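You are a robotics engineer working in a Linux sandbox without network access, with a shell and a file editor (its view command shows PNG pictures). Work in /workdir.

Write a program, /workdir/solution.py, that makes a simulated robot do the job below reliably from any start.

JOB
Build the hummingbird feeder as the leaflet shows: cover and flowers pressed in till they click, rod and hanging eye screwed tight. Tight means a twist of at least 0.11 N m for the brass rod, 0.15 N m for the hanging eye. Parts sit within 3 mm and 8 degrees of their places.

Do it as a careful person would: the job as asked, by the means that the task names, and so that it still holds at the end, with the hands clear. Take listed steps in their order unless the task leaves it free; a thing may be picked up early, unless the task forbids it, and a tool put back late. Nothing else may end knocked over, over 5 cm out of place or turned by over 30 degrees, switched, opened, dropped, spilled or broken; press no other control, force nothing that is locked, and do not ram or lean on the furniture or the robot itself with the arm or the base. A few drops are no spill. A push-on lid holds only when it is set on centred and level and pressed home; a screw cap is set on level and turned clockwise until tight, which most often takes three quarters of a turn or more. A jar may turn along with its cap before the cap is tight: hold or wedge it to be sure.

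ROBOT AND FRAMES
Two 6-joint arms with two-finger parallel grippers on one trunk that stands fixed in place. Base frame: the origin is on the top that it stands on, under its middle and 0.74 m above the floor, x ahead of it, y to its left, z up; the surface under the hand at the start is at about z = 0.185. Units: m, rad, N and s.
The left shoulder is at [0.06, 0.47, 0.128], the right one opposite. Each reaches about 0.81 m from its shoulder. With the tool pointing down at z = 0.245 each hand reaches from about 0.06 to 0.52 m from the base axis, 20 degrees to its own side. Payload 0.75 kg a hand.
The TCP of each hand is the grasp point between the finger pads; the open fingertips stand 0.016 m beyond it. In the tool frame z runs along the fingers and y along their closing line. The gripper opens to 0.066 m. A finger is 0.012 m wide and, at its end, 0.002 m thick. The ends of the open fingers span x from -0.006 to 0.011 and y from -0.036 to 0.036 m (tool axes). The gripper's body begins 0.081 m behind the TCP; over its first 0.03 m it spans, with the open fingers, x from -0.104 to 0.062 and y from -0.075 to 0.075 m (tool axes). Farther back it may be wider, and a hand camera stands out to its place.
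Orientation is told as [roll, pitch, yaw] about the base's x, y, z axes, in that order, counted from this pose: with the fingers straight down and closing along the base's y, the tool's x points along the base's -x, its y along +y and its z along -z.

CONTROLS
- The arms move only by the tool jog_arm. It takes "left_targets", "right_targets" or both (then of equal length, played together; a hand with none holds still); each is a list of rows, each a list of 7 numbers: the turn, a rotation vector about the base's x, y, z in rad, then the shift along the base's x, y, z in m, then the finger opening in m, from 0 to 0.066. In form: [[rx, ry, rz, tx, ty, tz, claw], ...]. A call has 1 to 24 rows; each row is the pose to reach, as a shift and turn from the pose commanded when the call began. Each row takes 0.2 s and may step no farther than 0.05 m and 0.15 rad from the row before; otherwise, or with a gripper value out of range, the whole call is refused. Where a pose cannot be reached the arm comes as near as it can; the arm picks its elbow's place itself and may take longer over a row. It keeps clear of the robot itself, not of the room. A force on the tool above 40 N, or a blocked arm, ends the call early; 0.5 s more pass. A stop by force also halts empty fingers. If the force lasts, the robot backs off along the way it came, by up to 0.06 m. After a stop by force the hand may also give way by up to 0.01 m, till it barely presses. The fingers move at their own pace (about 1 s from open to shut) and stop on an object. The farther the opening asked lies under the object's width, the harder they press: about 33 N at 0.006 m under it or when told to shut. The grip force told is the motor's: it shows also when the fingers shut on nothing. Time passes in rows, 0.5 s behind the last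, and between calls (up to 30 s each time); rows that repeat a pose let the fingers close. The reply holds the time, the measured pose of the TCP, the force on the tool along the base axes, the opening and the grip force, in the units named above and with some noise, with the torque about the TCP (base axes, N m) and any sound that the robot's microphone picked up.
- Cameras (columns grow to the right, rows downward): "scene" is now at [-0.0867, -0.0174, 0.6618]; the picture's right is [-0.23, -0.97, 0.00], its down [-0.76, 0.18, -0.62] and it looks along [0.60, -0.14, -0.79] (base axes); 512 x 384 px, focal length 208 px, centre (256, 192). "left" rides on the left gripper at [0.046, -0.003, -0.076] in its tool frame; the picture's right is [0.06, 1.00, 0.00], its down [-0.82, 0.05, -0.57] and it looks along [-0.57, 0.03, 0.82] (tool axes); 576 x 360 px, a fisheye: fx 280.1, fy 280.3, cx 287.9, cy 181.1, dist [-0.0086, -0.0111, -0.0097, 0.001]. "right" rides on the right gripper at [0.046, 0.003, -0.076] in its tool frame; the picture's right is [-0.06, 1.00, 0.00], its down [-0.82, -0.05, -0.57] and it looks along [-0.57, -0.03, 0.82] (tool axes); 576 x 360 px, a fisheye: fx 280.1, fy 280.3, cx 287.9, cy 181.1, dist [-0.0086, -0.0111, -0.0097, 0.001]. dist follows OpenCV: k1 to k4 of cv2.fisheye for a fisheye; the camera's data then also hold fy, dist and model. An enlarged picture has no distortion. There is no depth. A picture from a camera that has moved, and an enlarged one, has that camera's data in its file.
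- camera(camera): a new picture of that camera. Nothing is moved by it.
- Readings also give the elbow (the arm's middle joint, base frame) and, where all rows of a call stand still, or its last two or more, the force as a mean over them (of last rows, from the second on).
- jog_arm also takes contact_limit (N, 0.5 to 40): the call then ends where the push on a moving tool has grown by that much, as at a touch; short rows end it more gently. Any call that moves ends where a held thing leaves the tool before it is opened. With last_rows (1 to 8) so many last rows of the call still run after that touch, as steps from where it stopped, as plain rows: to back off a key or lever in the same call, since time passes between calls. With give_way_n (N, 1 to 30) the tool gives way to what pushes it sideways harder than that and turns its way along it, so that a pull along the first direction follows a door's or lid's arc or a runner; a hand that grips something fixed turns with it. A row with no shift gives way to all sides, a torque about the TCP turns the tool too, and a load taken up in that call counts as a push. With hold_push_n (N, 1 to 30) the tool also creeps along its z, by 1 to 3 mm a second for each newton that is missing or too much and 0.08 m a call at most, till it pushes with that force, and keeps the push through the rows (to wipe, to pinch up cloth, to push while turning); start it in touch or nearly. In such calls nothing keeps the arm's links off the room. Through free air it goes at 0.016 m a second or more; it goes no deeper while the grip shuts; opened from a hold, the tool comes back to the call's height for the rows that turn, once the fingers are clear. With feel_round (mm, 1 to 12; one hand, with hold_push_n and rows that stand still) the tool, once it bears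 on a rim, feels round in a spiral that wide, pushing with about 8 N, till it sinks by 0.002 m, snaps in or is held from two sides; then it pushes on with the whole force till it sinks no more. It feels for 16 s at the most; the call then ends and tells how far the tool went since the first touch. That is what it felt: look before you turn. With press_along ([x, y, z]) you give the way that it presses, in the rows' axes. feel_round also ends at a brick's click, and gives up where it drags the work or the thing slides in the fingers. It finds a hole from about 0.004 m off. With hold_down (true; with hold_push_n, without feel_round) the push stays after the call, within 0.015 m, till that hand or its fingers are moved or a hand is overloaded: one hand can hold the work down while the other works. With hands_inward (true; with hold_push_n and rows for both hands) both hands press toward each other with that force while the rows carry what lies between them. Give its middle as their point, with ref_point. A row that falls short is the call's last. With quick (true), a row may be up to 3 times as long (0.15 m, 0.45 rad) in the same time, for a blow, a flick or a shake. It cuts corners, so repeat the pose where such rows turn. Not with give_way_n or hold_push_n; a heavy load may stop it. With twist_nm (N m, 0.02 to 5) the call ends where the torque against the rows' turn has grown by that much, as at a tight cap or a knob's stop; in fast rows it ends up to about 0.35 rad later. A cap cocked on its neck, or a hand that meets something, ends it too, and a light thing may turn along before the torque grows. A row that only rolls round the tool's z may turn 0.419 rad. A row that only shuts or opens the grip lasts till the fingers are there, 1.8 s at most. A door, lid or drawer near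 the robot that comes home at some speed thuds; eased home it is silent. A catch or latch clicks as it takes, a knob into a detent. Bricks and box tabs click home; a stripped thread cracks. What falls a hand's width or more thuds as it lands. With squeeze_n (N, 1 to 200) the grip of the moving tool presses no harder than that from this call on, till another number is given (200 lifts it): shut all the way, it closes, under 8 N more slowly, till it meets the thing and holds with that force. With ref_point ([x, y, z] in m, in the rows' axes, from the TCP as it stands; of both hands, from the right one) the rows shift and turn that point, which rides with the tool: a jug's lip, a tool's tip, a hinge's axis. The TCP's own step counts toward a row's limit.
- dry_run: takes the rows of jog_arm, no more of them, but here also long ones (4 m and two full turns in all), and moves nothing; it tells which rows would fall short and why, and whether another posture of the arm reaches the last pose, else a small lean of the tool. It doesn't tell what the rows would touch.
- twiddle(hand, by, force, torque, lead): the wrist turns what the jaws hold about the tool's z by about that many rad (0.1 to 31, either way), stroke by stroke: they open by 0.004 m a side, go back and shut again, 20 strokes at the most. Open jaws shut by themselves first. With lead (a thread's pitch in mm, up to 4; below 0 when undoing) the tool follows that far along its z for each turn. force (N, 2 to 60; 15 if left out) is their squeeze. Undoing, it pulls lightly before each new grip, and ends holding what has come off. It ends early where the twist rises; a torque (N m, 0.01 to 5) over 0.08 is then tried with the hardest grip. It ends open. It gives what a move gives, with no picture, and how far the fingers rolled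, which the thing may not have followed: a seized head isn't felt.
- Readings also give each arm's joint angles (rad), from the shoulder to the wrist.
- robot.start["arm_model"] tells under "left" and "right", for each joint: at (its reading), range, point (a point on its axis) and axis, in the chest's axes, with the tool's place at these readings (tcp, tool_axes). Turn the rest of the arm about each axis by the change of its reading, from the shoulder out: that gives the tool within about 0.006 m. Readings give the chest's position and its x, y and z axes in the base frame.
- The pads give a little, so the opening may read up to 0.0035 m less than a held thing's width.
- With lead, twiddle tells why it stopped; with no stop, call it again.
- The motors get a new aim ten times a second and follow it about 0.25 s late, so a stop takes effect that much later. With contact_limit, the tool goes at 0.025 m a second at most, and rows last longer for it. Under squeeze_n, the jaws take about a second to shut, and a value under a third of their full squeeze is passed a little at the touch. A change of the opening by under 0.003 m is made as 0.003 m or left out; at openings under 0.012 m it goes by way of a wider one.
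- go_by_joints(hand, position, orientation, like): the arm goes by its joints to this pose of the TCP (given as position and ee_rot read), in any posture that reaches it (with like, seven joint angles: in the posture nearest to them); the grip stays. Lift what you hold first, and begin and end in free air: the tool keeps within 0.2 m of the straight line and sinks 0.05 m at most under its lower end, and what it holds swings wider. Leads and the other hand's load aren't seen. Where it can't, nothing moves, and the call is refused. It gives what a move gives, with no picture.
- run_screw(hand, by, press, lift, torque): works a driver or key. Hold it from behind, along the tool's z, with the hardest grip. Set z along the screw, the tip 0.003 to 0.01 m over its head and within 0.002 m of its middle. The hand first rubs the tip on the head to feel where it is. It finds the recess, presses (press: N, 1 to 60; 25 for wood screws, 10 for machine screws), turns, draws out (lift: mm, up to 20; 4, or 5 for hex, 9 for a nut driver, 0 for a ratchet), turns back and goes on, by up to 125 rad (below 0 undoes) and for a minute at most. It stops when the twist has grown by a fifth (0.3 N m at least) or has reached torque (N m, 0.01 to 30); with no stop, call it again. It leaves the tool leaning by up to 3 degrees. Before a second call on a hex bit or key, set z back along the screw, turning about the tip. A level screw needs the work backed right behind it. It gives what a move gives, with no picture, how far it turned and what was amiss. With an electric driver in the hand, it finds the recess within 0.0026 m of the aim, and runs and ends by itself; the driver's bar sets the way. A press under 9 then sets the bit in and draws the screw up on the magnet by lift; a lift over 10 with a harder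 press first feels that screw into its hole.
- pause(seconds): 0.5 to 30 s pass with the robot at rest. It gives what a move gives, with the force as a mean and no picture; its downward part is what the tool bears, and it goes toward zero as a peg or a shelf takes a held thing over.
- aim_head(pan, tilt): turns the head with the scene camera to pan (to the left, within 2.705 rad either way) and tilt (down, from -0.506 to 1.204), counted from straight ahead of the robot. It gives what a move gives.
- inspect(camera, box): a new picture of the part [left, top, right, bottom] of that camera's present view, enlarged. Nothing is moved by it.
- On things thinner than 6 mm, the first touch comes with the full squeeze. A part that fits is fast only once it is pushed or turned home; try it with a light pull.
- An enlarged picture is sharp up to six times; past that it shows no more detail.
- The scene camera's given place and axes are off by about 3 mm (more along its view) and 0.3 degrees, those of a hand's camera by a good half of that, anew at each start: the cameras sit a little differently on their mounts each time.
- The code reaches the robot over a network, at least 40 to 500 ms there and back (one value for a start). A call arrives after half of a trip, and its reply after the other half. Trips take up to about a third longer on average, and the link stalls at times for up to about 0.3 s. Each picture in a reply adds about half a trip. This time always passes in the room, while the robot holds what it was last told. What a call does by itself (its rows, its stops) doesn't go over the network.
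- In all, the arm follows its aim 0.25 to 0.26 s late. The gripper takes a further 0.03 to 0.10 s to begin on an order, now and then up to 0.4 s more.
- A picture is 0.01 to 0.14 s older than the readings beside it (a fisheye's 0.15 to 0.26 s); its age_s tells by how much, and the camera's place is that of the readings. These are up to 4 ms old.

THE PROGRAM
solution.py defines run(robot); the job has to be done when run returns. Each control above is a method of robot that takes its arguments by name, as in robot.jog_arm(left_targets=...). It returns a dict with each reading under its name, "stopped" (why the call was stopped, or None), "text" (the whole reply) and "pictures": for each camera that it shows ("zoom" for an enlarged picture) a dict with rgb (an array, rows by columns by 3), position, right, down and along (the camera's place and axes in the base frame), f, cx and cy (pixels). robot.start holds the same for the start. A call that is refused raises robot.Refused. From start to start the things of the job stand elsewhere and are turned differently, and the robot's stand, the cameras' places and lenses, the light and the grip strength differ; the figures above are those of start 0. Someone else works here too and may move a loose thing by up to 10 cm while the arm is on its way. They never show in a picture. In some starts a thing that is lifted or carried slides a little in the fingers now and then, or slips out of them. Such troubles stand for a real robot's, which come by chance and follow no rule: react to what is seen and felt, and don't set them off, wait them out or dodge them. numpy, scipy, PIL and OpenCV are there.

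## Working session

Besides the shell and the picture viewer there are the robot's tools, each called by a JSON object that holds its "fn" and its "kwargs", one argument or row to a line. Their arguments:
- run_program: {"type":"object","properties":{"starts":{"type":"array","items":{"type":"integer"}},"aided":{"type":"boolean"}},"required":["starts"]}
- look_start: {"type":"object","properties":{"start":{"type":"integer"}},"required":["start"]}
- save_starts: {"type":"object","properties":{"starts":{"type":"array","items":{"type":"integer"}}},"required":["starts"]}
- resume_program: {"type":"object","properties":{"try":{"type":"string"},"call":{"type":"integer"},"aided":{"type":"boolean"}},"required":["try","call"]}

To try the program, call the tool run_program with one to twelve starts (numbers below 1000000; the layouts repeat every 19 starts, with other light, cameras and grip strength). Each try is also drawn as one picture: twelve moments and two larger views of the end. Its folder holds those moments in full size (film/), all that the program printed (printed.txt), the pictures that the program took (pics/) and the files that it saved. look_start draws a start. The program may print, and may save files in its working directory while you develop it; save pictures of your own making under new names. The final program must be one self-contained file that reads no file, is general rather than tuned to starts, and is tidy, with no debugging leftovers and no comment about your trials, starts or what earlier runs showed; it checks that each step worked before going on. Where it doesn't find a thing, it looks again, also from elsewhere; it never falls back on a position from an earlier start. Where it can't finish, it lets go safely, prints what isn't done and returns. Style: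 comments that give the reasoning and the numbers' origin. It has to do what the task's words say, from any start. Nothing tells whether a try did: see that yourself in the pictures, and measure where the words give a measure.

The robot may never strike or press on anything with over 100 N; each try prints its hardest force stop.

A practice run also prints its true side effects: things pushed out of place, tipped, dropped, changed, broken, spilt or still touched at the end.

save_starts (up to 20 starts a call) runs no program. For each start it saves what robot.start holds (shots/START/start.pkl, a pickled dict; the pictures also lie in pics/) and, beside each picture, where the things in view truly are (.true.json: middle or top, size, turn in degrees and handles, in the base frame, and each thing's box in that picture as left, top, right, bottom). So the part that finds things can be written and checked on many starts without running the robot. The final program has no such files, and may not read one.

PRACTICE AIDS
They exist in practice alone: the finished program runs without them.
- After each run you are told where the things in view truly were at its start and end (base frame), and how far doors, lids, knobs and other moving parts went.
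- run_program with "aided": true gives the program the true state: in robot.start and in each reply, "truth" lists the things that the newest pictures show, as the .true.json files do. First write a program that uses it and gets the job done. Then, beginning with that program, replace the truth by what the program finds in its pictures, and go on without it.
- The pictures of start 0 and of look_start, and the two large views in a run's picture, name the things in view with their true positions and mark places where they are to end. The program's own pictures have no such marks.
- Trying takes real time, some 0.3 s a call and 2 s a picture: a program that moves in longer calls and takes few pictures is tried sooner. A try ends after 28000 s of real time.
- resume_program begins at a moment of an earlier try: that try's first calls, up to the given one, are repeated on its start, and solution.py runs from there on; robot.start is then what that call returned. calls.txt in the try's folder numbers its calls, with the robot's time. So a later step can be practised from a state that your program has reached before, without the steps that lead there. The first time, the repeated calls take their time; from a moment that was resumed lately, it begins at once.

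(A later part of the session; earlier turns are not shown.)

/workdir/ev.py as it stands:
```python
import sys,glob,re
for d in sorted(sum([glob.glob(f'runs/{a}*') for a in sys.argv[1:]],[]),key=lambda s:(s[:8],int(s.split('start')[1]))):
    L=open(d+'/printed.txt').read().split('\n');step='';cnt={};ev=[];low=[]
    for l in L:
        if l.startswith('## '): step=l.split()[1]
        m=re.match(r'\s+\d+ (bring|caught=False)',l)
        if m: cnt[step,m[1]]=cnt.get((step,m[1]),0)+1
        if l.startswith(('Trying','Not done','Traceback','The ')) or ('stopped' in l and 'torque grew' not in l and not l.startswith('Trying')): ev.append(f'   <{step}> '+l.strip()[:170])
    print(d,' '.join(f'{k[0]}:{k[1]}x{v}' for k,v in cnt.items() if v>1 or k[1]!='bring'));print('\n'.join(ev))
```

{"fn": "run_program", "kwargs": {
  "starts": [26,27,29,30,32,23],
  "aided": true
}}

```text
start 26: the program ran to its end; ended at 1029 s after 666 calls; force stops 1, the hardest at 40 N; side effects: none; picture: runs/044_start26/film.png
truly, at the start (base frame, m): nectar basin middle [0.499, 0.063, 0.033], turned -95.0 degrees; perch ring middle [0.429, -0.225, 0.02], turned 88.0 degrees; ant moat cup middle [0.597, -0.172, 0.018], turned 88.0 degrees; feeder cover middle [0.445, 0.304, 0.02], turned 89.0 degrees; flower port middle [0.604, 0.243, 0.019], turned 89.0 degrees; flower port middle [0.605, 0.303, 0.019], turned 89.0 degrees; flower port middle [0.575, 0.394, 0.017], turned -104.0 degrees; brass rod middle [0.597, -0.244, 0.057], turned 88.0 degrees; hanging eye middle [0.594, -0.304, 0.029], turned 88.0 degrees; feeder leaflet middle [0.18, 0.003, 0.133], turned 94.0 degrees; flower tray middle [0.485, 0.304, 0.009], turned 89.0 degrees; perch tray middle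 [0.479, -0.227, 0.007], turned 88.0 degrees
truly, at the end (base frame, m): nectar basin middle [0.428, -0.23, 0.038], turned -135.0 degrees; perch ring middle [0.429, -0.231, 0.026], turned 23.0 degrees; ant moat cup middle [0.429, -0.23, 0.146], turned 80.0 degrees; feeder cover middle [0.428, -0.23, 0.048], turned 59.0 degrees; flower port middle [0.469, -0.255, 0.049], turned 20.0 degrees; flower port middle [0.429, -0.183, 0.049], turned 9.0 degrees; flower port middle [0.386, -0.254, 0.049], turned 159.0 degrees; brass rod middle [0.428, -0.23, 0.115], turned 87.0 degrees; hanging eye middle [0.428, -0.23, 0.183], turned 15.0 degrees; breakfast plate middle [0.255, -0.73, 0.196], turned 180.0 degrees; flower tray middle [0.485, 0.304, 0.009], turned 90.0 degrees; perch tray middle [0.479, -0.227, 0.007], turned 88.0 degrees
0
 [602] sight_of cover by right m0.79 s0.83 at [ 427.1 -231.6   30.9] moved [-1.1 -0.8  0.1] [ 0.1  0.6 -0.9]
   608 aim r tilt0 [ 428.8 -228.8  182.3] [-0.1  0.2] F [ 5.  3. -0.] Tz -0.03 roll -1.537 w 46.2 | 429 -231 6 y-135.0 t0
   614 roll r tilt1 [ 428.5 -233.1  181. ] [-0.4 -0.5] F [ 6.  1. 19.] Tz 0.07 roll 1.597 w 21.1 | 428 -231 64 y86.0 t0 | 429 -230 160 y123.0 t0 | 428 -231 33 y59.0 t0
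 [618] sight_of cover by right m0.80 s0.83 at [ 427.2 -231.6   30.7] moved [ 0.1 -0.  -0.1] [ 0.1  0.6 -0. ]
   623 aim r tilt1 [ 427.1 -230.5  191.3] [-1.2  0.4] F [-2. -1. -2.] Tz 0.02 roll -1.559 w 46.2 | 428 -231 6 y-135.0 t0
   624 aim r tilt2 [ 428.7 -229.6  183.3] [-1.9  0. ] F [-6. -4. -0.] Tz -0.02 roll -1.561 w 46.2 | 428 -231 6 y-135.0 t0
   625 aim r tilt2 [ 428.7 -229.6  183.1] [-2.  -0.1] F [1. 1. 5.] Tz 0.01 roll -1.561 w 46.2 | 428 -231 6 y-135.0 t0
   626 aim r tilt2 [ 428.7 -229.5  181.7] [-2.1 -0.1] F [-4. -1.  3.] Tz -0.07 roll -1.559 w 46.2 | 428 -231 6 y-135.0 t0
   631 roll r tilt3 [ 429.6 -231.8  178.3] [-2.5 -0.7] F [-9. -6. 11.] Tz 0.05 roll 1.594 w 21.1 | 430 -230 64 y86.0 t0 | 430 -230 159 y-57.0 t0 | 430 -230 33 y59.0 t0
 [635] sight_of cover by right m0.78 s0.83 at [ 428.4 -231.    30.8] moved [1.2 0.6 0.1] [0.  0.6 0.2]
   636 aim r tilt0 [ 429.2 -229.2  178.9] [-0.1 -0.1] F [18. 10.  4.] Tz 0.02 roll -1.532 w 46.2 | 430 -230 6 y-135.0 t0
   642 roll r tilt0 [ 427.4 -232.4  177.2] [ 0.1 -0.4] F [ 5.  2. 11.] Tz 0.09 roll 1.593 w 20.9 | 428 -230 64 y86.0 t0 | 428 -230 159 y125.0 t0 | 428 -230 33 y59.0 t0
 [646] sight_of cover by right m0.81 s0.83 at [ 427.6 -231.7   30.7] moved [-0.9 -0.7 -0.1] [ 0.   0.5 -0.2]
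   648 aim r tilt0 [ 428.5 -229.6  178. ] [-0.1  0.2] F [-3. -2. -4.] Tz 0.02 roll -1.548 w 46.0 | 428 -230 6 y-135.0 t0
   649 aim r tilt0 [ 428.4 -229.7  178.3] [-0.1  0.2] F [ 6.  4. -4.] Tz -0.03 roll -1.548 w 46.0 | 428 -230 6 y-135.0 t0
   [654] jog_arm stopped in row 22 (right hand): the torque grew by the amount asked; the command 
   654 roll=stopped in r r tilt0 [ 426.8 -231.5  179. ] [0.2 0.2] F [-6. -3. -0.] Tz -0.21 roll 0.545 w 20.7 | 428 -230 64 y86.0 t0 | 428 -231 159 y18.0 t0 | 428 -230 33 y59.0 t0
   [656] jog_arm stopped in row 3 (right hand): the torque grew by the amount asked; the commande 
   656 roll=stopped in r r tilt0 [ 426.6 -231.4  178.9] [0.1 0.1] F [-7. -3.  1.] Tz -0.24 roll 0.599 w 20.9 | 428 -230 64 y87.0 t0 | 428 -230 159 y14.0 t0 | 428 -230 33 y59.0 t0
== 11 at call 659
The feeder is built.

start 27: the program ran to its end; ended at 872 s after 543 calls; force stops 0; side effects: none; picture: runs/044_start27/film.png
truly, at the start (base frame, m): nectar basin middle [0.498, -0.035, 0.033], turned -171.0 degrees; perch ring middle [0.42, -0.27, 0.02], turned 91.0 degrees; ant moat cup middle [0.583, -0.206, 0.018], turned 91.0 degrees; feeder cover middle [0.435, 0.245, 0.02], turned 90.0 degrees; flower port middle [0.595, 0.185, 0.019], turned 90.0 degrees; flower port middle [0.595, 0.245, 0.019], turned 90.0 degrees; flower port middle [0.524, 0.387, 0.012], turned -161.0 degrees; brass rod middle [0.588, -0.278, 0.057], turned 91.0 degrees; hanging eye middle [0.589, -0.338, 0.029], turned 91.0 degrees; breakfast plate middle [0.255, -0.78, 0.196], turned 180.0 degrees; feeder leaflet middle [0.179, -0.003, 0.133], turned 88.0 degrees; berry bowl middle [0.295, -0.985, 0.208], turned 180.0 degrees; flower tray middle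 [0.475, 0.245, 0.009], turned 90.0 degrees
truly, at the end (base frame, m): nectar basin middle [0.418, -0.269, 0.038], turned 169.0 degrees; perch ring middle [0.418, -0.269, 0.026], turned 85.0 degrees; ant moat cup middle [0.419, -0.269, 0.146], turned 92.0 degrees; feeder cover middle [0.418, -0.269, 0.048], turned 60.0 degrees; flower port middle [0.46, -0.293, 0.049], turned 30.0 degrees; flower port middle [0.419, -0.221, 0.049], turned 11.0 degrees; flower port middle [0.377, -0.293, 0.049], turned 89.0 degrees; brass rod middle [0.418, -0.269, 0.115], turned 102.0 degrees; hanging eye middle [0.418, -0.269, 0.183], turned 28.0 degrees; breakfast plate middle [0.255, -0.78, 0.196], turned 180.0 degrees; perch tray middle [0.47, -0.269, 0.007], turned 91.0 degrees; flower tray middle [0.475, 0.245, 0.009], turned 90.0 degrees
F [ 1.  1. 11.] Tz 0.04 roll 1.595 w 21.1 | 419 -269 64 y101.0 t0 | 419 -269 160 y-57.0 t0 | 419 -269 33 y60.0 t0
 [487] sight_of cover by right m0.80 s0.84 at [ 419.9 -267.3   32.9] moved [ 0.2 -0.2 -0.1] [-0.3 -0.1 -0.1]
   489 aim r tilt2 [ 418.1 -269.9  192.4] [-0.9 -1.4] F [-4. -2. -2.] Tz -0.03 roll -1.547 w 46.0 | 419 -269 6 y169.0 t0
   490 aim r tilt3 [ 419.7 -268.9  184.5] [-1.8 -1.8] F [-13.  -7.  -4.] Tz 0.0 roll -1.547 w 46.0 | 419 -269 6 y169.0 t0
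   496 roll r tilt3 [ 420.4 -269.8  181.7] [-2.1 -2.2] F [-7. -6. 10.] Tz 0.03 roll 1.595 w 20.8 | 419 -268 64 y101.0 t0 | 419 -268 160 y131.0 t0 | 419 -269 33 y60.0 t0
 [500] sight_of cover by right m0.80 s0.85 at [ 419.6 -267.2   32.7] moved [-0.4  0.1 -0.2] [-0.3 -0.  -0. ]
   502 aim r tilt0 [ 419.3 -269.3  183.4] [ 0.  -0.1] F [-7. -4. -6.] Tz 0.02 roll -1.567 w 45.8 | 419 -269 6 y169.0 t0
   507 roll r tilt0 [ 419.2 -269.5  183.4] [-0.1 -0.3] F [-4. -3.  5.] Tz 0.03 roll 1.599 w 20.5 | 419 -268 64 y101.0 t0 | 419 -268 160 y-50.0 t0 | 419 -268 33 y60.0 t0
 [511] sight_of cover by right m0.81 s0.83 at [ 419.4 -267.1   32.6] moved [-0.1  0.1 -0.2] [-0.3 -0.1 -0. ]
   512 aim r tilt1 [ 418.6 -270.   190.4] [-0.3 -0.6] F [-4. -2. -6.] Tz 0.0 roll -1.518 w 45.6 | 419 -268 6 y169.0 t0
   514 aim r tilt1 [ 419.4 -269.8  184.6] [-0.9 -1. ] F [4. 2. 1.] Tz 0.02 roll -1.518 w 45.6 | 419 -268 6 y169.0 t0
   515 aim r tilt2 [ 419.6 -269.2  181.9] [-1.3 -1.2] F [-11.  -6.  -3.] Tz -0.04 roll -1.518 w 45.6 | 419 -268 6 y169.0 t0
   519 roll r tilt2 [ 419.9 -269.   180.9] [-1.4 -1.3] F [-2. -2. 11.] Tz 0.04 roll 1.593 w 20.7 | 419 -268 64 y101.0 t0 | 419 -268 159 y132.0 t0 | 419 -268 33 y60.0 t0
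 [523] sight_of cover by right m0.80 s0.84 at [ 419.6 -267.2   32.7] moved [ 0.2 -0.2  0.1] [-0.3 -0.1  0. ]
   524 aim r tilt0 [ 420.3 -268.9  181.4] [ 0.  -0.1] F [17. 11.  4.] Tz -0.05 roll -1.573 w 45.8 | 419 -268 6 y169.0 t0
   [530] jog_arm stopped in row 19 (right hand): the torque grew by the amount asked; the command 
   530 roll=stopped in r r tilt0 [ 419.1 -270.   181. ] [ 0.2 -0. ] F [-3. -2.  0.] Tz -0.12 roll 0.218 w 20.7 | 418 -269 64 y101.0 t0 | 418 -269 159 y32.0 t0 | 418 -269 33 y60.0 t0
   [533] jog_arm stopped in row 3 (right hand): the torque grew by the amount asked; the commande 
   533 roll=stopped in r r tilt0 [ 418.8 -270.1  180.7] [0.3 0. ] F [-4. -2.  0.] Tz -0.23 roll 0.265 w 20.7 | 418 -269 64 y102.0 t0 | 418 -269 159 y28.0 t0 | 418 -269 33 y60.0 t0
== 11 at call 536
The feeder is built.

start 29: the program ran to its end; ended at 1080 s after 589 calls; force stops 0; side effects: none; picture: runs/044_start29/film.png
truly, at the start (base frame, m): nectar basin middle [0.466, 0.003, 0.033], turned -72.0 degrees; perch ring middle [0.421, -0.247, 0.02], turned 83.0 degrees; ant moat cup middle [0.593, -0.208, 0.018], turned 83.0 degrees; feeder cover middle [0.441, 0.305, 0.02], turned 90.0 degrees; flower port middle [0.601, 0.246, 0.019], turned 90.0 degrees; flower port middle [0.601, 0.306, 0.019], turned 90.0 degrees; flower port middle [0.62, 0.369, 0.017], turned 39.0 degrees; brass rod middle [0.586, -0.28, 0.057], turned 83.0 degrees; hanging eye middle [0.579, -0.339, 0.029], turned 83.0 degrees; feeder leaflet middle [0.179, 0.05, 0.133], turned 89.0 degrees; perch tray middle [0.471, -0.253, 0.007], turned 83.0 degrees; flower tray middle [0.481, 0.306, 0.009], turned 90.0 degrees
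truly, at the end (base frame, m): nectar basin middle [0.422, -0.247, 0.038], turned -114.0 degrees; perch ring middle [0.421, -0.248, 0.026], turned 32.0 degrees; ant moat cup middle [0.422, -0.247, 0.146], turned 88.0 degrees; feeder cover middle [0.422, -0.247, 0.048], turned 60.0 degrees; flower port middle [0.464, -0.272, 0.049], turned 20.0 degrees; flower port middle [0.423, -0.199, 0.049], turned 0.0 degrees; flower port middle [0.381, -0.271, 0.049], turned -91.0 degrees; brass rod middle [0.422, -0.247, 0.115], turned 104.0 degrees; hanging eye middle [0.422, -0.247, 0.183], turned 12.0 degrees; breakfast plate middle [0.255, -0.73, 0.196], turned 180.0 degrees; flower tray middle [0.481, 0.305, 0.009], turned 90.0 degrees; perch tray middle [0.472, -0.253, 0.007], turned 83.0 degrees
27] sight_of cover by right m0.86 s0.83 at [ 421.3 -246.9   30.1] moved [-0.3 -0.8  0.2] [ 0.2  0.1 -0.1]
   531 aim r tilt1 [ 421.  -246.9  187.5] [0.6 0.6] F [2. 2. 0.] Tz -0.01 roll -1.534 w 46.1 | 422 -247 6 y-114.0 t0
   532 aim r tilt0 [ 421.9 -247.2  182.8] [0.  0.2] F [-1. -1.  5.] Tz 0.0 roll -1.535 w 46.1 | 422 -247 6 y-114.0 t0
   533 aim r tilt0 [ 421.8 -247.2  180.6] [-0.2 -0.1] F [-8. -4. -2.] Tz -0.03 roll -1.532 w 46.1 | 422 -247 6 y-114.0 t0
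   538 roll r tilt1 [ 421.9 -247.4  178.7] [-0.5 -0.4] F [ 4.  3. 21.] Tz 0.06 roll 1.596 w 21.1 | 423 -247 64 y105.0 t0 | 423 -247 160 y123.0 t0 | 422 -247 33 y60.0 t0
 [542] sight_of cover by right m0.86 s0.83 at [ 421.8 -246.9   30.1] moved [ 0.5  0.  -0.1] [ 0.1  0.2 -0.1]
   544 aim r tilt0 [ 421.3 -247.5  179.9] [-0.1 -0. ] F [-3. -2. -4.] Tz -0.01 roll -1.561 w 46.0 | 422 -247 6 y-114.0 t0
   552 roll r tilt1 [ 421.3 -247.6  174.9] [-0.6 -0.3] F [ 4.  2. 19.] Tz 0.06 roll 1.597 w 20.4 | 422 -248 64 y105.0 t0 | 422 -248 159 y-46.0 t0 | 422 -248 33 y60.0 t0
 [556] sight_of cover by right m0.87 s0.84 at [ 421.1 -247.7   30.3] moved [-0.6 -0.8  0.2] [-0.2 -0.4 -0. ]
   557 aim r tilt0 [ 422.2 -247.4  179.8] [ 0.2 -0. ] F [15.  9.  3.] Tz -0.03 roll -1.538 w 46.4 | 422 -248 6 y-114.0 t0
   563 roll r tilt0 [ 420.1 -247.8  179.1] [0. 0.] F [ 8.  3. 10.] Tz 0.07 roll 1.590 w 20.5 | 421 -248 64 y105.0 t0 | 421 -248 159 y135.0 t0 | 421 -248 33 y60.0 t0
 [567] sight_of cover by right m0.86 s0.83 at [ 420.9 -247.6   30.2] moved [-0.2  0.2 -0. ] [-0.2 -0.3 -0. ]
   569 aim r tilt0 [ 420.9 -248.   186.1] [0.2 0.2] F [-3. -2. -3.] Tz 0.02 roll -1.541 w 45.6 | 421 -248 6 y-114.0 t0
   570 aim r tilt0 [ 421.8 -247.4  181. ] [-0.3 -0.1] F [-5. -3.  0.] Tz -0.03 roll -1.541 w 45.6 | 421 -248 6 y-114.0 t0
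   571 aim r tilt0 [ 422.  -247.3  180. ] [-0.4 -0.2] F [-2. -2.  4.] Tz 0.04 roll -1.541 w 45.6 | 421 -248 6 y-114.0 t0
   [576] jog_arm stopped in row 23 (right hand): the torque grew by the amount asked; the command 
   576 roll=stopped in r r tilt1 [ 421.1 -247.1  177.6] [-0.9 -0.5] F [-4. -2. -1.] Tz -0.15 roll 0.561 w 20.7 | 422 -247 64 y104.0 t0 | 422 -247 159 y17.0 t0 | 422 -247 33 y59.0 t0
   [579] jog_arm stopped in row 3 (right hand): the torque grew by the amount asked; the commande 
   579 roll=stopped in r r tilt1 [ 421.  -247.1  177.3] [-0.8 -0.7] F [-3. -1. -3.] Tz -0.23 roll 0.599 w 20.7 | 422 -247 64 y104.0 t0 | 422 -247 159 y12.0 t0 | 422 -247 33 y59.0 t0
== 11 at call 582
The feeder is built.

start 30: the program ran to its end; ended at 1125 s after 576 calls; force stops 0; side effects: none; picture: runs/044_start30/film.png
truly, at the start (base frame, m): nectar basin middle [0.572, -0.097, 0.033], turned -11.0 degrees; perch ring middle [0.421, -0.345, 0.02], turned 92.0 degrees; ant moat cup middle [0.584, -0.28, 0.018], turned 92.0 degrees; feeder cover middle [0.422, 0.202, 0.02], turned 88.0 degrees; flower port middle [0.58, 0.137, 0.019], turned 88.0 degrees; flower port middle [0.582, 0.197, 0.019], turned 88.0 degrees; flower port middle [0.577, 0.289, 0.017], turned -145.0 degrees; brass rod middle [0.589, -0.352, 0.057], turned 92.0 degrees; hanging eye middle [0.591, -0.412, 0.029], turned 92.0 degrees; feeder leaflet middle [0.178, 0.032, 0.133], turned 90.0 degrees; flower tray middle [0.462, 0.201, 0.009], turned 88.0 degrees; perch tray middle [0.471, -0.344, 0.007], turned 92.0 degrees
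truly, at the end (base frame, m): nectar basin middle [0.416, -0.345, 0.038], turned -19.0 degrees; perch ring middle [0.416, -0.344, 0.026], turned 108.0 degrees; ant moat cup middle [0.416, -0.345, 0.146], turned 91.0 degrees; feeder cover middle [0.416, -0.345, 0.048], turned 49.0 degrees; flower port middle [0.452, -0.376, 0.049], turned 80.0 degrees; flower port middle [0.425, -0.298, 0.049], turned 0.0 degrees; flower port middle [0.371, -0.361, 0.049], turned 89.0 degrees; brass rod middle [0.416, -0.345, 0.115], turned 91.0 degrees; hanging eye middle [0.416, -0.345, 0.183], turned 19.0 degrees; perch tray middle [0.471, -0.344, 0.007], turned 92.0 degrees; flower tray middle [0.463, 0.2, 0.009], turned 88.0 degrees
0.82 s0.82 at [ 412.2 -345.7   36.5] moved [ 0.2 -0.1  0. ] [ 0.1  0.6 -0.1]
   508 aim r tilt0 [ 413.5 -344.3  187.4] [-0.2 -0.1] F [-4. -2. -5.] Tz -0.01 roll -1.546 w 45.8 | 416 -344 6 y-19.0 t0
   513 roll r tilt0 [ 412.5 -342.4  186.4] [-0.1 -0.1] F [ 5.  3. 13.] Tz 0.06 roll 1.596 w 21.0 | 415 -344 64 y91.0 t0 | 415 -344 160 y-71.0 t0 | 415 -344 33 y49.0 t0
 [517] sight_of cover by right m0.83 s0.83 at [ 411.9 -346.3   36.5] moved [-0.3 -0.6 -0.1] [ 0.1  0.5 -0.1]
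   522 aim r tilt1 [ 413.  -344.3  194.3] [ 0.4 -0.7] F [ 3.  1. -1.] Tz 0.01 roll -1.520 w 45.8 | 415 -344 6 y-19.0 t0
   523 aim r tilt1 [ 413.7 -344.2  187.6] [-0.6 -1. ] F [-8. -3. -2.] Tz -0.02 roll -1.521 w 45.8 | 415 -344 6 y-19.0 t0
   528 roll r tilt2 [ 413.1 -342.5  186.2] [-1.1 -1.1] F [-4. -1. 10.] Tz 0.07 roll 1.596 w 21.0 | 416 -344 64 y91.0 t0 | 415 -344 160 y112.0 t0 | 416 -344 33 y49.0 t0
 [532] sight_of cover by right m0.84 s0.82 at [ 412.  -346.4   36.7] moved [ 0.1 -0.1  0.2] [ 0.1  0.5 -0. ]
   534 aim r tilt0 [ 413.1 -344.5  187.2] [0. 0.] F [-4. -2. -4.] Tz 0.0 roll -1.575 w 45.8 | 416 -344 6 y-19.0 t0
   540 roll r tilt0 [ 413.  -343.2  186.6] [-0.   0.1] F [ 6.  3. 22.] Tz 0.07 roll 1.596 w 20.6 | 416 -345 64 y91.0 t0 | 415 -345 159 y-69.0 t0 | 416 -345 33 y49.0 t0
 [544] sight_of cover by right m0.82 s0.83 at [ 412.3 -346.7   36.3] moved [ 0.3 -0.4 -0.3] [ 0.1  0.5 -0.1]
   545 aim r tilt0 [ 413.4 -344.6  185.8] [-0.2  0.1] F [2. 1. 7.] Tz -0.03 roll -1.553 w 45.5 | 416 -345 6 y-19.0 t0
   550 roll r tilt0 [ 412.9 -343.3  183. ] [-0.3 -0. ] F [ 0.  1. 17.] Tz 0.06 roll 1.596 w 21.0 | 416 -345 64 y91.0 t0 | 416 -345 159 y111.0 t0 | 416 -345 33 y49.0 t0
 [554] sight_of cover by right m0.83 s0.83 at [ 412.  -347.    36.7] moved [-0.3 -0.2  0.4] [ 0.1  0.5 -0. ]
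   556 aim r tilt0 [ 413.4 -344.5  185.8] [-0.2 -0.1] F [-0. -0. -0.] Tz -0.05 roll -1.541 w 45.8 | 416 -345 6 y-19.0 t0
   [562] jog_arm stopped in row 19 (right hand): the torque grew by the amount asked; the command 
   562 roll=stopped in r r tilt0 [ 413.4 -344.1  183.6] [-0.2 -0.3] F [-3.  1.  1.] Tz -0.21 roll 0.226 w 20.6 | 416 -345 64 y91.0 t0 | 416 -345 159 y23.0 t0 | 416 -345 33 y49.0 t0
   [566] jog_arm stopped in row 3 (right hand): the torque grew by the amount asked; the commande 
   566 roll=stopped in r r tilt0 [ 413.2 -344.2  183.1] [-0.3 -0.3] F [-2.  1.  0.] Tz -0.19 roll 0.280 w 20.6 | 416 -345 64 y91.0 t0 | 416 -345 159 y19.0 t0 | 416 -345 33 y49.0 t0
== 11 at call 569
The feeder is built.

start 32: the program ran to its end; ended at 888 s after 561 calls; force stops 0; side effects: none; picture: runs/044_start32/film.png
truly, at the start (base frame, m): nectar basin middle [0.474, -0.035, 0.033], turned 106.0 degrees; perch ring middle [0.444, -0.293, 0.02], turned 92.0 degrees; ant moat cup middle [0.607, -0.229, 0.018], turned 92.0 degrees; feeder cover middle [0.431, 0.253, 0.02], turned 88.0 degrees; flower port middle [0.589, 0.188, 0.019], turned 88.0 degrees; flower port middle [0.591, 0.248, 0.019], turned 88.0 degrees; flower port middle [0.539, 0.339, 0.017], turned 107.0 degrees; brass rod middle [0.612, -0.3, 0.057], turned 92.0 degrees; hanging eye middle [0.614, -0.36, 0.029], turned 92.0 degrees; breakfast plate middle [0.255, -0.78, 0.196], turned 180.0 degrees; feeder leaflet middle [0.2, -0.105, 0.133], turned 89.0 degrees; blender middle [0.01, -0.8, 0.26], turned 90.0 degrees; flower tray middle [0.471, 0.251, 0.009], turned 88.0 degrees; berry bowl middle [0.295, -0.985, 0.208], turned 180.0 degrees
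truly, at the end (base frame, m): nectar basin middle [0.427, -0.282, 0.038], turned 48.0 degrees; perch ring middle [0.427, -0.281, 0.026], turned 49.0 degrees; ant moat cup middle [0.426, -0.282, 0.146], turned 94.0 degrees; feeder cover middle [0.427, -0.282, 0.048], turned 32.0 degrees; flower port middle [0.452, -0.322, 0.049], turned -59.0 degrees; flower port middle [0.449, -0.239, 0.049], turned -28.0 degrees; flower port middle [0.379, -0.283, 0.049], turned 2.0 degrees; brass rod middle [0.427, -0.282, 0.115], turned 84.0 degrees; hanging eye middle [0.427, -0.282, 0.183], turned 9.0 degrees; breakfast plate middle [0.255, -0.78, 0.196], turned 180.0 degrees; perch tray middle [0.493, -0.293, 0.007], turned 92.0 degrees; flower tray middle [0.471, 0.251, 0.009], turned 88.0 degrees; feeder leaflet middle [0.2, -0.105, 0.133], turned 89.0 degrees
.7] [-2.1 -1.4] F [ 0.  0. -2.] Tz -0.03 roll -1.552 w 46.0 | 427 -281 6 y48.0 t0
   493 roll r tilt2 [ 428.5 -279.9  181.5] [-2.2 -1. ] F [-0.  1. 10.] Tz 0.08 roll 1.586 w 21.1 | 427 -281 64 y84.0 t0 | 427 -281 160 y-62.0 t0 | 427 -281 33 y32.0 t0
 [497] sight_of cover by right m0.81 s0.83 at [ 427.3 -280.    30.5] moved [-0.3 -0.3  0. ] [ 0.2 -0.  -0. ]
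   499 aim r tilt0 [ 428.7 -281.1  181. ] [ 0.2 -0.2] F [ 3.  2. -0.] Tz 0.0 roll -1.552 w 46.0 | 427 -281 6 y48.0 t0
   505 roll r tilt0 [ 428.2 -280.8  180.3] [ 0.1 -0.3] F [-2. -0. 10.] Tz 0.1 roll 1.590 w 21.1 | 427 -281 64 y84.0 t0 | 427 -281 160 y118.0 t0 | 427 -281 33 y32.0 t0
 [509] sight_of cover by right m0.82 s0.82 at [ 427.3 -280.2   30.3] moved [-0.  -0.2 -0.2] [ 0.2 -0.1  0.1]
   512 aim r tilt1 [ 428.1 -282.2  188.5] [-0.5 -0.9] F [-6. -2. -4.] Tz -0.01 roll -1.552 w 46.0 | 427 -281 6 y48.0 t0
   513 aim r tilt2 [ 429.2 -281.5  181.8] [-1.3 -1.3] F [-8. -4. -1.] Tz -0.01 roll -1.551 w 46.0 | 427 -281 6 y48.0 t0
   518 roll r tilt2 [ 428.8 -280.6  180.3] [-1.6 -1.2] F [ 1. -1. 17.] Tz 0.07 roll 1.598 w 21.1 | 427 -281 64 y84.0 t0 | 427 -281 159 y-61.0 t0 | 428 -281 33 y32.0 t0
 [522] sight_of cover by right m0.81 s0.82 at [ 427.6 -280.    30.3] moved [ 0.4  0.2 -0.1] [ 0.2 -0.1 -0. ]
   523 aim r tilt0 [ 428.8 -281.7  180.3] [-0.1 -0.2] F [17. 10.  5.] Tz -0.06 roll -1.544 w 46.0 | 428 -281 6 y48.0 t0
   530 roll r tilt0 [ 427.4 -281.7  179.4] [-0.   0.4] F [ 2.  0. 13.] Tz 0.08 roll 1.592 w 21.1 | 426 -282 64 y84.0 t0 | 426 -282 159 y119.0 t0 | 426 -282 33 y32.0 t0
 [534] sight_of cover by right m0.84 s0.82 at [ 427.1 -281.5   30.3] moved [-0.6 -1.5  0. ] [ 0.  -0.2 -0.2]
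   539 aim r tilt1 [ 428.1 -281.4  186.2] [-0.5  0.2] F [-1. -0. -3.] Tz -0.03 roll -1.540 w 46.0 | 426 -282 6 y48.0 t0
   541 aim r tilt1 [ 429.1 -281.1  179.1] [-1.3 -0.4] F [5. 4. 2.] Tz 0.0 roll -1.540 w 46.0 | 426 -282 6 y48.0 t0
   [547] jog_arm stopped in row 22 (right hand): the torque grew by the amount asked; the command 
   547 roll=stopped in r r tilt2 [ 428.3 -281.8  176.4] [-1.9 -0.5] F [-3. -0. -1.] Tz -0.19 roll 0.547 w 20.7 | 427 -281 64 y84.0 t0 | 427 -281 159 y12.0 t0 | 427 -281 33 y32.0 t0
   [551] jog_arm stopped in row 3 (right hand): the torque grew by the amount asked; the commande 
   551 roll=stopped in r r tilt2 [ 428.4 -281.6  175.8] [-1.9 -0.5] F [-4. -1. -0.] Tz -0.19 roll 0.611 w 20.7 | 427 -281 64 y84.0 t0 | 427 -281 159 y9.0 t0 | 427 -281 33 y32.0 t0
== 11 at call 554
The feeder is built.

start 23: the program ran to its end; ended at 636 s after 369 calls; force stops 0; side effects: none; picture: runs/044_start23/film.png
truly, at the start (base frame, m): nectar basin middle [0.172, 0.009, 0.033], turned -4.0 degrees; perch ring middle [0.018, -0.215, 0.02], turned 91.0 degrees; ant moat cup middle [0.182, -0.151, 0.018], turned 91.0 degrees; feeder cover middle [0.027, 0.245, 0.02], turned 91.0 degrees; flower port middle [0.188, 0.188, 0.019], turned 91.0 degrees; flower port middle [0.187, 0.248, 0.019], turned 91.0 degrees; flower port middle [0.214, 0.341, 0.017], turned 87.0 degrees; brass rod middle [0.187, -0.223, 0.057], turned 91.0 degrees; hanging eye middle [0.188, -0.283, 0.029], turned 91.0 degrees; perch tray middle [0.068, -0.213, 0.007], turned 91.0 degrees; flower tray middle [0.067, 0.245, 0.009], turned 91.0 degrees
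truly, at the end (base frame, m): nectar basin middle [0.176, 0.001, 0.033], turned -5.0 degrees; perch ring middle [0.176, 0.003, 0.021], turned 68.0 degrees; ant moat cup middle [0.182, -0.151, 0.018], turned 91.0 degrees; feeder cover middle [0.176, 0.001, 0.043], turned 77.0 degrees; flower port middle [0.172, 0.224, 0.017], turned -62.0 degrees; flower port middle [0.187, 0.248, 0.019], turned 91.0 degrees; flower port middle [0.214, 0.341, 0.017], turned 87.0 degrees; brass rod middle [0.187, -0.223, 0.057], turned 91.0 degrees; hanging eye middle [0.188, -0.283, 0.029], turned 91.0 degrees; flower tray middle [0.067, 0.246, 0.009], turned 91.0 degrees; perch tray middle [0.068, -0.213, 0.007], turned 91.0 degrees
2  42.8] moved [-0.3  0.2  0. ] [ 0.5  0.8 -0. ]
 [293] sight_of flower by left m0.93 s0.74 at [220.9 -18.   62.5] moved [-0.3  0.2  0.3] [ 0.5  0.7 -0.1]
 [293] sight_of cover by left m0.69 s0.35 at [174.6  -1.4  27.7] moved [ 0.3  0.3 -0.1] [-0.2  0.1 -1.1]
   298 aim l tilt6 [222.  -18.3  93.3] [ 3.  -5.4] F [ 1. -1. -1.] Tz -0.02 roll -0.428 w 27.4 | 176 2 0 y-5.0 t0
   299 bring l tilt4 [221.8 -17.2  73.3] [ 2.4 -3.5] F [-2.  4.  8.] Tz -0.03 roll -0.427 w 27.4 | 176 2 0 y-5.0 t0
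 [302] sight_of flower by left m0.90 s0.74 at [221.7 -17.4  42.7] moved [-0.1 -0.2 -0.2] [-0.4  0.6 -0.1]
 [306] sight_of flower by left m0.88 s0.74 at [222.1 -19.7  60.7] moved [ 0.2  0.1 -0.1] [ 0.3 -0.5  0.1]
 [306] sight_of cover by left m0.74 s0.37 at [174.7  -2.3  27.8] moved [ 0.1 -0.9  0.1] [-0.1  0.1  0.9]
   311 aim l tilt7 [221.1 -19.5  91.4] [ 2.5 -6.6] F [  4. -10.   1.] Tz -0.04 roll -0.237 w 27.4 | 176 2 0 y-5.0 t0
   312 bring l tilt5 [220.4 -18.1  73.3] [ 1.8 -4.8] F [-5. 16.  6.] Tz 0.04 roll -0.237 w 27.4 | 176 2 0 y-5.0 t0
 [315] sight_of flower by left m0.86 s0.74 at [220.3 -18.7  42.8] moved [-0.1  0.  -0.1] [ 0.1  0.5 -0.1]
Trying to press in a flower: the flower doesn't go down.
!! recover None call 317
 [322] sight_of flower by left m0.79 s0.74 at [187.4 184.5  38.1] moved [ 0.1 -0.  -0.2] [ 0.3  0.  -0.1]
## 4 press in a flower call 333 t 548.7
 [336] sight_of flower by left m0.41 s1.00 at [172.5 222.1  -8.5] moved [ 7.8 -6.2 -8.6] [ 0.3  0.3 -0.2]
 [336] sight_of flower by left m0.35 s1.00 at [170.5 222.3  -6.3] moved [ 5.8 -6.  -6.4] [0.1 2.1 0. ]
Trying to press in a flower: the flower isn't where it should be.
!! recover flower call 336
## 4 press in a flower call 346 t 577.3
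 [349] sight_of flower by left m0.35 s1.00 at [170.5 218.6  -9.6] moved [  5.9  -9.3 -10.3] [ 0.2 -0.2 -1. ]
 [349] sight_of flower by left m0.39 s1.00 at [171.3 219.7  -8.3] moved [ 6.7 -8.3 -9. ] [ 1.5 -1.5 -0.9]
Trying to press in a flower: the flower isn't where it should be.
!! recover flower call 349
## 4 press in a flower call 359 t 608.5
 [362] sight_of flower by left m0.38 s1.00 at [173.  219.   -9.5] moved [ 8.  -9.2 -9.1] [0.  0.1 1.7]
 [362] sight_of flower by left m0.39 s1.00 at [173.1 219.1  -9.4] moved [ 8.1 -9.1 -9.1] [ 0.1 -0.1  1.4]
Trying to press in a flower: the flower isn't where it should be.
Not done: press in a flower; press in a flower; press in a flower; set the rod on; screw the rod tight; put on the moat cup; set the eye on; screw the eye tight.
```

```bash
cd /workdir; python3 ev.py 044; grep -n "## 4" runs/044_start23/printed.txt | head; awk '/## 3/{f=1} f' runs/044_start23/printed.txt | cut -c1-170 | head -70
```

```text
runs/044_start23 3:bringx2 4:bringx15
   <4> Trying to press in a flower: the flower doesn't go down.
   <4> Trying to press in a flower: the flower doesn't go down.
   <4> Trying to press in a flower: the flower doesn't go down.
   <4> Trying to press in a flower: the flower isn't where it should be.
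   <4> Trying to press in a flower: the flower isn't where it should be.
   <4> Trying to press in a flower: the flower isn't where it should be.
   <4> Not done: press in a flower; press in a flower; press in a flower; set the rod on; screw the rod tight; put on the moat cup; set the eye on; screw the eye tight.
runs/044_start26 10:bringx2 10:caught=Falsex1
   <2> Trying to put on the perch ring: the basin isn't where it should be.
   <5> [183] jog_arm stopped in row 1 (left hand): the force on the tool passed its limit at 40 N (th
   <5> Trying to press in a flower: the fingers didn't shut on the flower.
   <8> 453 roll=stopped in r r tilt0 [ 426.7 -228.9   87.6] [ 0.3 -0.4] F [-3. -2.  1.] Tz -0.26 roll -2.243 w 20.9 | 427 -228 64 y88.0 t0 | 594 -304 5 y88.0 t0 | 427 -228 33 y6
   <8> 456 roll=stopped in r r tilt1 [ 427.1 -229.4   87.5] [ 0.4 -0.4] F [-3. -2.  0.] Tz -0.19 roll -2.205 w 20.9 | 427 -228 64 y87.0 t0 | 594 -304 5 y88.0 t0 | 427 -228 33 y6
   <11> 654 roll=stopped in r r tilt0 [ 426.8 -231.5  179. ] [0.2 0.2] F [-6. -3. -0.] Tz -0.21 roll 0.545 w 20.7 | 428 -230 64 y86.0 t0 | 428 -231 159 y18.0 t0 | 428 -230 33 y59
   <11> 656 roll=stopped in r r tilt0 [ 426.6 -231.4  178.9] [0.1 0.1] F [-7. -3.  1.] Tz -0.24 roll 0.599 w 20.9 | 428 -230 64 y87.0 t0 | 428 -230 159 y14.0 t0 | 428 -230 33 y59
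   <11> The feeder is built.
runs/044_start27 6:bringx2
   <8> 379 roll=stopped in r r tilt1 [ 418.3 -269.3   91.3] [-0.9 -1. ] F [-2. -0.  0.] Tz -0.27 roll -2.655 w 20.5 | 417 -269 64 y105.0 t0 | 589 -339 5 y91.0 t0 | 417 -269 33 y
   <8> 382 roll=stopped in r r tilt1 [ 418.6 -269.3   91.3] [-0.7 -1.3] F [-1. -1.  1.] Tz -0.16 roll -2.537 w 20.8 | 417 -269 64 y101.0 t0 | 589 -339 5 y91.0 t0 | 417 -269 33 y
   <11> 530 roll=stopped in r r tilt0 [ 419.1 -270.   181. ] [ 0.2 -0. ] F [-3. -2.  0.] Tz -0.12 roll 0.218 w 20.7 | 418 -269 64 y101.0 t0 | 418 -269 159 y32.0 t0 | 418 -269 33 
   <11> 533 roll=stopped in r r tilt0 [ 418.8 -270.1  180.7] [0.3 0. ] F [-4. -2.  0.] Tz -0.23 roll 0.265 w 20.7 | 418 -269 64 y102.0 t0 | 418 -269 159 y28.0 t0 | 418 -269 33 y6
   <11> The feeder is built.
runs/044_start29 
   <8> 397 roll=stopped in r r tilt1 [ 421.1 -246.4   88.1] [ 0.3 -0.5] F [-2. -1.  1.] Tz -0.23 roll -2.197 w 20.8 | 421 -246 64 y113.0 t0 | 579 -339 5 y83.0 t0 | 421 -246 33 y
   <8> 400 roll=stopped in r r tilt1 [ 421.1 -246.5   87.7] [ 0.4 -0.5] F [-1. -0.  0.] Tz -0.14 roll -2.017 w 20.8 | 421 -246 64 y105.0 t0 | 579 -339 5 y83.0 t0 | 421 -246 33 y
   <9> Trying to put on the moat cup: the moat cup isn't where it should be.
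   <11> 576 roll=stopped in r r tilt1 [ 421.1 -247.1  177.6] [-0.9 -0.5] F [-4. -2. -1.] Tz -0.15 roll 0.561 w 20.7 | 422 -247 64 y104.0 t0 | 422 -247 159 y17.0 t0 | 422 -247 33 
   <11> 579 roll=stopped in r r tilt1 [ 421.  -247.1  177.3] [-0.8 -0.7] F [-3. -1. -3.] Tz -0.23 roll 0.599 w 20.7 | 422 -247 64 y104.0 t0 | 422 -247 159 y12.0 t0 | 422 -247 33 
   <11> The feeder is built.
runs/044_start30 
   <8> 410 roll=stopped in r r tilt0 [ 415.6 -343.1   92.5] [-0.  -0.3] F [2. 1. 1.] Tz -0.21 roll -2.583 w 20.3 | 418 -344 64 y92.0 t0 | 591 -412 5 y92.0 t0 | 418 -344 33 y50.0
   <8> 414 roll=stopped in r r tilt0 [ 415.2 -342.8   91.6] [ 0.  -0.3] F [2. 1. 1.] Tz -0.16 roll -2.526 w 20.6 | 418 -344 64 y91.0 t0 | 591 -412 5 y92.0 t0 | 418 -344 33 y50.0
   <11> 562 roll=stopped in r r tilt0 [ 413.4 -344.1  183.6] [-0.2 -0.3] F [-3.  1.  1.] Tz -0.21 roll 0.226 w 20.6 | 416 -345 64 y91.0 t0 | 416 -345 159 y23.0 t0 | 416 -345 33 y
   <11> 566 roll=stopped in r r tilt0 [ 413.2 -344.2  183.1] [-0.3 -0.3] F [-2.  1.  0.] Tz -0.19 roll 0.280 w 20.6 | 416 -345 64 y91.0 t0 | 416 -345 159 y19.0 t0 | 416 -345 33 y
   <11> The feeder is built.
runs/044_start32 5:bringx2
   <8> 382 roll=stopped in r r tilt0 [ 427.9 -280.1   88.4] [-0.2  0.2] F [-0.  1. -0.] Tz -0.26 roll -1.802 w 21.1 | 428 -281 64 y86.0 t0 | 613 -361 5 y92.0 t0 | 428 -281 33 y3
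   <8> 386 roll=stopped in r r tilt0 [ 428.2 -280.5   88. ] [-0. -0.] F [-1. -1.  1.] Tz -0.16 roll -1.736 w 21.1 | 428 -281 64 y84.0 t0 | 613 -361 5 y92.0 t0 | 428 -281 33 y32.
   <11> 547 roll=stopped in r r tilt2 [ 428.3 -281.8  176.4] [-1.9 -0.5] F [-3. -0. -1.] Tz -0.19 roll 0.547 w 20.7 | 427 -281 64 y84.0 t0 | 427 -281 159 y12.0 t0 | 427 -281 33 y
   <11> 551 roll=stopped in r r tilt2 [ 428.4 -281.6  175.8] [-1.9 -0.5] F [-4. -1. -0.] Tz -0.19 roll 0.611 w 20.7 | 427 -281 64 y84.0 t0 | 427 -281 159 y9.0 t0 | 427 -281 33 y3
   <11> The feeder is built.
49:## 4 press in a flower call 112 t 203.0
83:## 4 press in a flower call 195 t 331.0
113:## 4 press in a flower call 256 t 430.0
142:## 4 press in a flower call 333 t 548.7
147:## 4 press in a flower call 346 t 577.3
152:## 4 press in a flower call 359 t 608.5
## 3 press on the cover call 56 t 117.0
 [61] sight_of basin by left m0.81 s0.72 at [171.9   5.4  -0.5] moved [ 2.9 -8.1  1.2] [0.1 0.  0. ]
 [62] sight_of basin by left m0.84 s0.78 at [171.9   5.1  -0.6] moved [ 0.  -0.2 -0.2] [-0.1 -0.   0. ]
 [63] sight_of perch ring by head m0.81 s0.55 at [167.3  15.5   6.1] moved [-4.6 10.4 -0. ] [ 0.  -0.   0.6]
 [66] sight_of cover by left m0.90 s0.95 at [ 25.2 239.6   5.6] moved [-0.5 -0.2 -0.2] [ 0.  0. -0.]
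 [69] sight_of cover by left m0.93 s0.80 at [ 24.6 239.7   5.2] moved [-0.6  0.1 -0.4] [-0.1  0.1 -0. ]
   72 aim l tilt0 [ 24.2 239.6  38.4] [-0.   0.4] F [ 0.  1. -3.] Tz 0.02 roll -0.453 w 50.0 | 172 9 0 y-4.0 t0
 [75] sight_of cover by left m0.96 s0.46 at [ 24.6 241.2  34.7] moved [-0.5  0.6 -0. ] [-0.1  0.1  0. ]
   75 grasp l tilt1 [ 24.7 240.   67.9] [-0.1  1. ] F [ -1.   0. -13.] Tz -0.03 roll -0.449 w 33.1 | 27 246 35 y91.0 t1
 [78] sight_of cover by left m0.89 s0.46 at [171.9   3.6  69.9] moved [-0.   0.   0.2] [-0.1 -0.   0. ]
 [79] sight_of perch ring by head m0.84 s0.44 at [167.4  15.4   6.1] moved [-4.5 10.3 -0. ] [ 0.  -0.   0.6]
   84 aim l tilt2 [172.3   3.1 103.7] [ 1.2 -1.9] F [ 2. -5.  1.] Tz -0.04 roll 0.315 w 33.1 | 175 6 71 y69.0 t2 | 172 9 0 y-4.0 t0
   85 bring l tilt1 [171.6   4.2  81.7] [0.5 0.5] F [-2.  3.  5.] Tz 0.01 roll 0.316 w 33.1 | 174 8 49 y69.0 t0 | 172 9 0 y-4.0 t0
 [88] sight_of cover by left m0.90 s0.46 at [172.7   3.8  48.4] moved [-0.   0.   0.1] [ 0.  0. -0.]
 [92] sight_of cover by left m0.89 s0.46 at [172.9   1.6  70.7] moved [-0.   0.1  0.2] [0. 0. 0.]
 [93] sight_of perch ring by head m0.84 s0.44 at [167.4  15.1   6.1] moved [-4.5  9.9 -0. ] [ 0.  -0.   0.7]
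   97 aim l tilt2 [172.3   4.  106. ] [ 0.9 -1.4] F [-1.  4. -2.] Tz -0.03 roll 0.321 w 33.1 | 175 7 73 y69.0 t2 | 172 9 0 y-4.0 t0
   98 bring l tilt1 [171.9   4.5  82.1] [0.2 1.2] F [-1. 10.  1.] Tz 0.01 roll 0.321 w 32.8 | 175 9 49 y72.0 t1 | 172 9 0 y-4.0 t0
 [103] sight_of cover by left m0.68 s0.45 at [171.7   3.5  28.7] moved [0.3 0.1 0.5] [-0.2 -0.8  3.5]
 [103] sight_of cover by left m0.66 s0.45 at [171.7   3.5  28.7] moved [0.3 0.1 0.5] [-0.2 -0.7 -0.2]
   103 insert l tilt1 [171.3   2.3  61.2] [-0.2  0.9] F [-2. 10.  2.] Tz 0.0 roll 0.327 w 32.4 | 173 8 29 y78.0 t0 | 173 8 0 y-4.0 t0
   [109] jog_arm  ['heard: snap']
   109 press l tilt1 [170.2   3.1  59.6] [-0.2  0.9] F [ 3. -9. 26.] Tz -0.15 roll 0.332 w 32.0 | 173 8 28 y79.0 t0 | 173 8 -0 y-4.0 t0
== 3 at call 112
## 4 press in a flower call 112 t 203.0
 [115] sight_of flower by left m0.91 s1.00 at [187.9 185.7   9. ] moved [ 4.2 -8.4  1.5] [-0.  -0.1  0.6]
 [118] sight_of flower by left m0.93 s1.00 at [187.3 184.7   7.9] moved [-0.6 -1.  -1.1] [ 0.  -0.   0.1]
   121 aim l tilt0 [187.5 183.7  38.5] [-0.1  0.2] F [ 1. -1. -1.] Tz 0.0 roll -0.140 w 42.8 | 173 7 0 y-4.0 t0
 [124] sight_of flower by left m0.81 s0.75 at [187.4 185.1  37.3] moved [-0.5  0.3 -0.3] [0.3 0.1 0. ]
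   124 grasp l tilt0 [188.1 183.6  68.2] [-0.2  0.3] F [  1.   3. -10.] Tz -0.02 roll -0.137 w 27.4
 [127] sight_of flower by left m0.81 s0.75 at [217.6 -12.7  57.1] moved [0.1 0.2 0.2] [ 0.3 -0.6  0.3]
 [127] sight_of cover by left m0.81 s0.38 at [171.8   3.5  27. ] moved [ 1.1 -0.5 -0.1] [-0.   0.1  0.1]
   132 aim l tilt2 [218.3 -13.1  88.8] [ 0.9 -2.2] F [ 0.  1. -1.] Tz -0.01 roll -0.252 w 27.4 | 173 7 0 y-4.0 t0
   133 bring l tilt1 [218.2 -12.5  73.6] [ 0.5 -0.8] F [-1.  4. 10.] Tz 0.0 roll -0.253 w 27.4 | 173 7 0 y-4.0 t0
 [136] sight_of flower by left m0.86 s0.75 at [218.6 -12.6  42.5] moved [-0.3  0.3  0.1] [ 0.8  0.7 -0.3]
 [140] sight_of flower by left m0.83 s0.74 at [218.4 -14.2  60.8] moved [-0.2  0.4  0.1] [ 0.9  0.3 -0.2]
 [140] sight_of cover by left m0.76 s0.37 at [172.    2.9  27.6] moved [ 0.2 -0.6  0.6] [-0.2 -0.   1.2]
   145 aim l tilt2 [219.  -12.5  90.9] [ 1.1 -1.8] F [  6. -17.   3.] Tz -0.01 roll -0.257 w 27.4 | 173 7 0 y-4.0 t0
   146 bring l tilt0 [218.4 -11.1  73.3] [0.3 0.2] F [-6. 19.  3.] Tz 0.02 roll -0.256 w 27.4 | 173 7 0 y-4.0 t0
 [149] sight_of flower by left m0.89 s0.74 at [219.  -11.8  42.7] moved [-0.1  0.1  0. ] [0.1 0.4 0. ]
 [153] sight_of flower by left m0.80 s0.74 at [218.7 -12.5  61.5] moved [-0.1  0.2  0. ] [0.4 0.1 0.1]
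 [153] sight_of cover by left m0.78 s0.36 at [172.6   2.3  27.8] moved [ 0.6 -0.7  0.1] [-0.2 -0.  -0.1]
   158 aim l tilt4 [219.9 -14.3  92.9] [ 1.4 -3.7] F [ 2. -4.  1.] Tz 0.02 roll -0.275 w 27.4 | 174 6 0 y-4.0 t0
   159 bring l tilt2 [220.1 -13.7  73.5] [ 0.9 -1.8] F [-5. 13.  4.] Tz 0.03 roll -0.274 w 27.4 | 174 6 0 y-4.0 t0
 [162] sight_of flower by left m0.87 s0.74 at [220.2 -13.9  42.5] moved [-0.2  0.2  0.1] [0.5 0.6 0.2]
 [166] sight_of flower by left m0.86 s0.74 at [219.9 -14.1  60.8] moved [-0.2  0.5  0.2] [ 1.   0.4 -0. ]
 [166] sight_of cover by left m0.77 s0.36 at [172.9   1.9  27.7] moved [ 0.3 -0.4 -0. ] [-0.2  0.  -1.1]
   169 aim l tilt4 [220.5 -14.7  91.6] [ 1.4 -3.4] F [-1.  4. -2.] Tz 0.0 roll -0.272 w 27.4 | 174 6 0 y-4.0 t0
   170 bring l tilt2 [220.5 -13.6  73.6] [ 1.  -1.6] F [-3. 13.  6.] Tz -0.03 roll -0.273 w 27.4 | 174 6 0 y-4.0 t0
 [173] sight_of flower by left m0.87 s0.74 at [220.5 -13.6  42.5] moved [-0.1 -0.1 -0. ] [-0.2  0.3  0. ]
 [177] sight_of flower by left m0.84 s0.74 at [220.6 -15.3  61.2] moved [-0.   0.1  0. ] [ 0.3 -0.  -0.1]
 [177] sight_of cover by left m0.75 s0.36 at [173.    1.1  27.7] moved [ 0.1 -0.7  0. ] [-0.3  0.   0.6]
   182 aim l tilt5 [219.5 -17.   93. ] [ 1.3 -4.7] F [  4. -10.   0.] Tz -0.02 roll -0.247 w 27.4 | 174 5 0 y-4.0 t0
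   183 bring l tilt3 [218.3 -15.2  73.4] [ 0.6 -2.5] F [-2.  8.  8.] Tz 0.03 roll -0.248 w 27.4 | 174 5 0 y-4.0 t0
 [186] sight_of flower by left m0.86 s0.74 at [218.2 -15.2  42.5] moved [-0.1 -0.2 -0.1] [-0.2  0.4 -0.1]
Trying to press in a flower: the flower doesn't go down.
!! recover None call 188
 [193] sight_of flower by left m0.83 s0.74 at [188.8 183.6  38.4] moved [ 0.   0.  -0.2] [0.3 0.2 0.1]
## 4 press in a flower call 195 t 331.0
 [198] sight_of flower by left m0.87 s0.74 at [220.  -15.5  59.5] moved [-0.1  0.1  0.1] [ 0.3  0.2 -0.3]
 [198] sight_of cover by left m0.78 s0.36 at [173.1   0.7  27.8] moved [ 0.1 -0.5  0.1] [-0.2  0.   0.1]
   198 aim l tilt4 [220.4 -15.6  90. ] [ 1.3 -4. ] F [-4. 10. -7.] Tz 0.03 roll -0.255 w 27.4 | 174 5 0 y-4.0 t0
   199 bring l tilt2 [219.6 -14.5  73.2] [ 0.8 -2.3] F [-6. 20.  4.] Tz 0.02 roll -0.257 w 27.4 | 174 5 0 y-4.0 t0
 [202] sight_of flower by left m0.90 s0.74 at [219.3 -14.9  42.5] moved [-0.2  0.  -0.1] [ 0.2  0.6 -0. ]
 [206] sight_of flower by left m0.86 s0.74 at [220.7 -16.1  60.7] moved [-0.1  0.3  0.1] [0.7 0.2 0.1]
 [206] sight_of cover by left m0.76 s0.36 at [173.1   0.4  27.8] moved [-0.  -0.3 -0.1] [-0.2  0.1 -0.9]
   211 aim l tilt5 [219.2 -16.5  92.2] [ 1.2 -4.7] F [ 0. -1. -2.] Tz 0.02 roll -0.264 w 27.4 | 174 5 0 y-5.0 t0
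   212 bring l tilt3 [218.9 -15.7  73.3] [ 0.5 -2.9] F [ 0. -1. 10.] Tz 0.04 roll -0.264 w 27.4 | 174 5 0 y-5.0 t0
 [215] sight_of flower by left m0.86 s0.74 at [218.6 -16.3  42.6] moved [-0.1  0.  -0.1] [ 0.3  0.6 -0.1]
 [219] sight_of flower by left m0.82 s0.74 at [219.3 -17.1  60.8] moved [-0.1  0.4  0.1] [1.  0.1 0.1]
```

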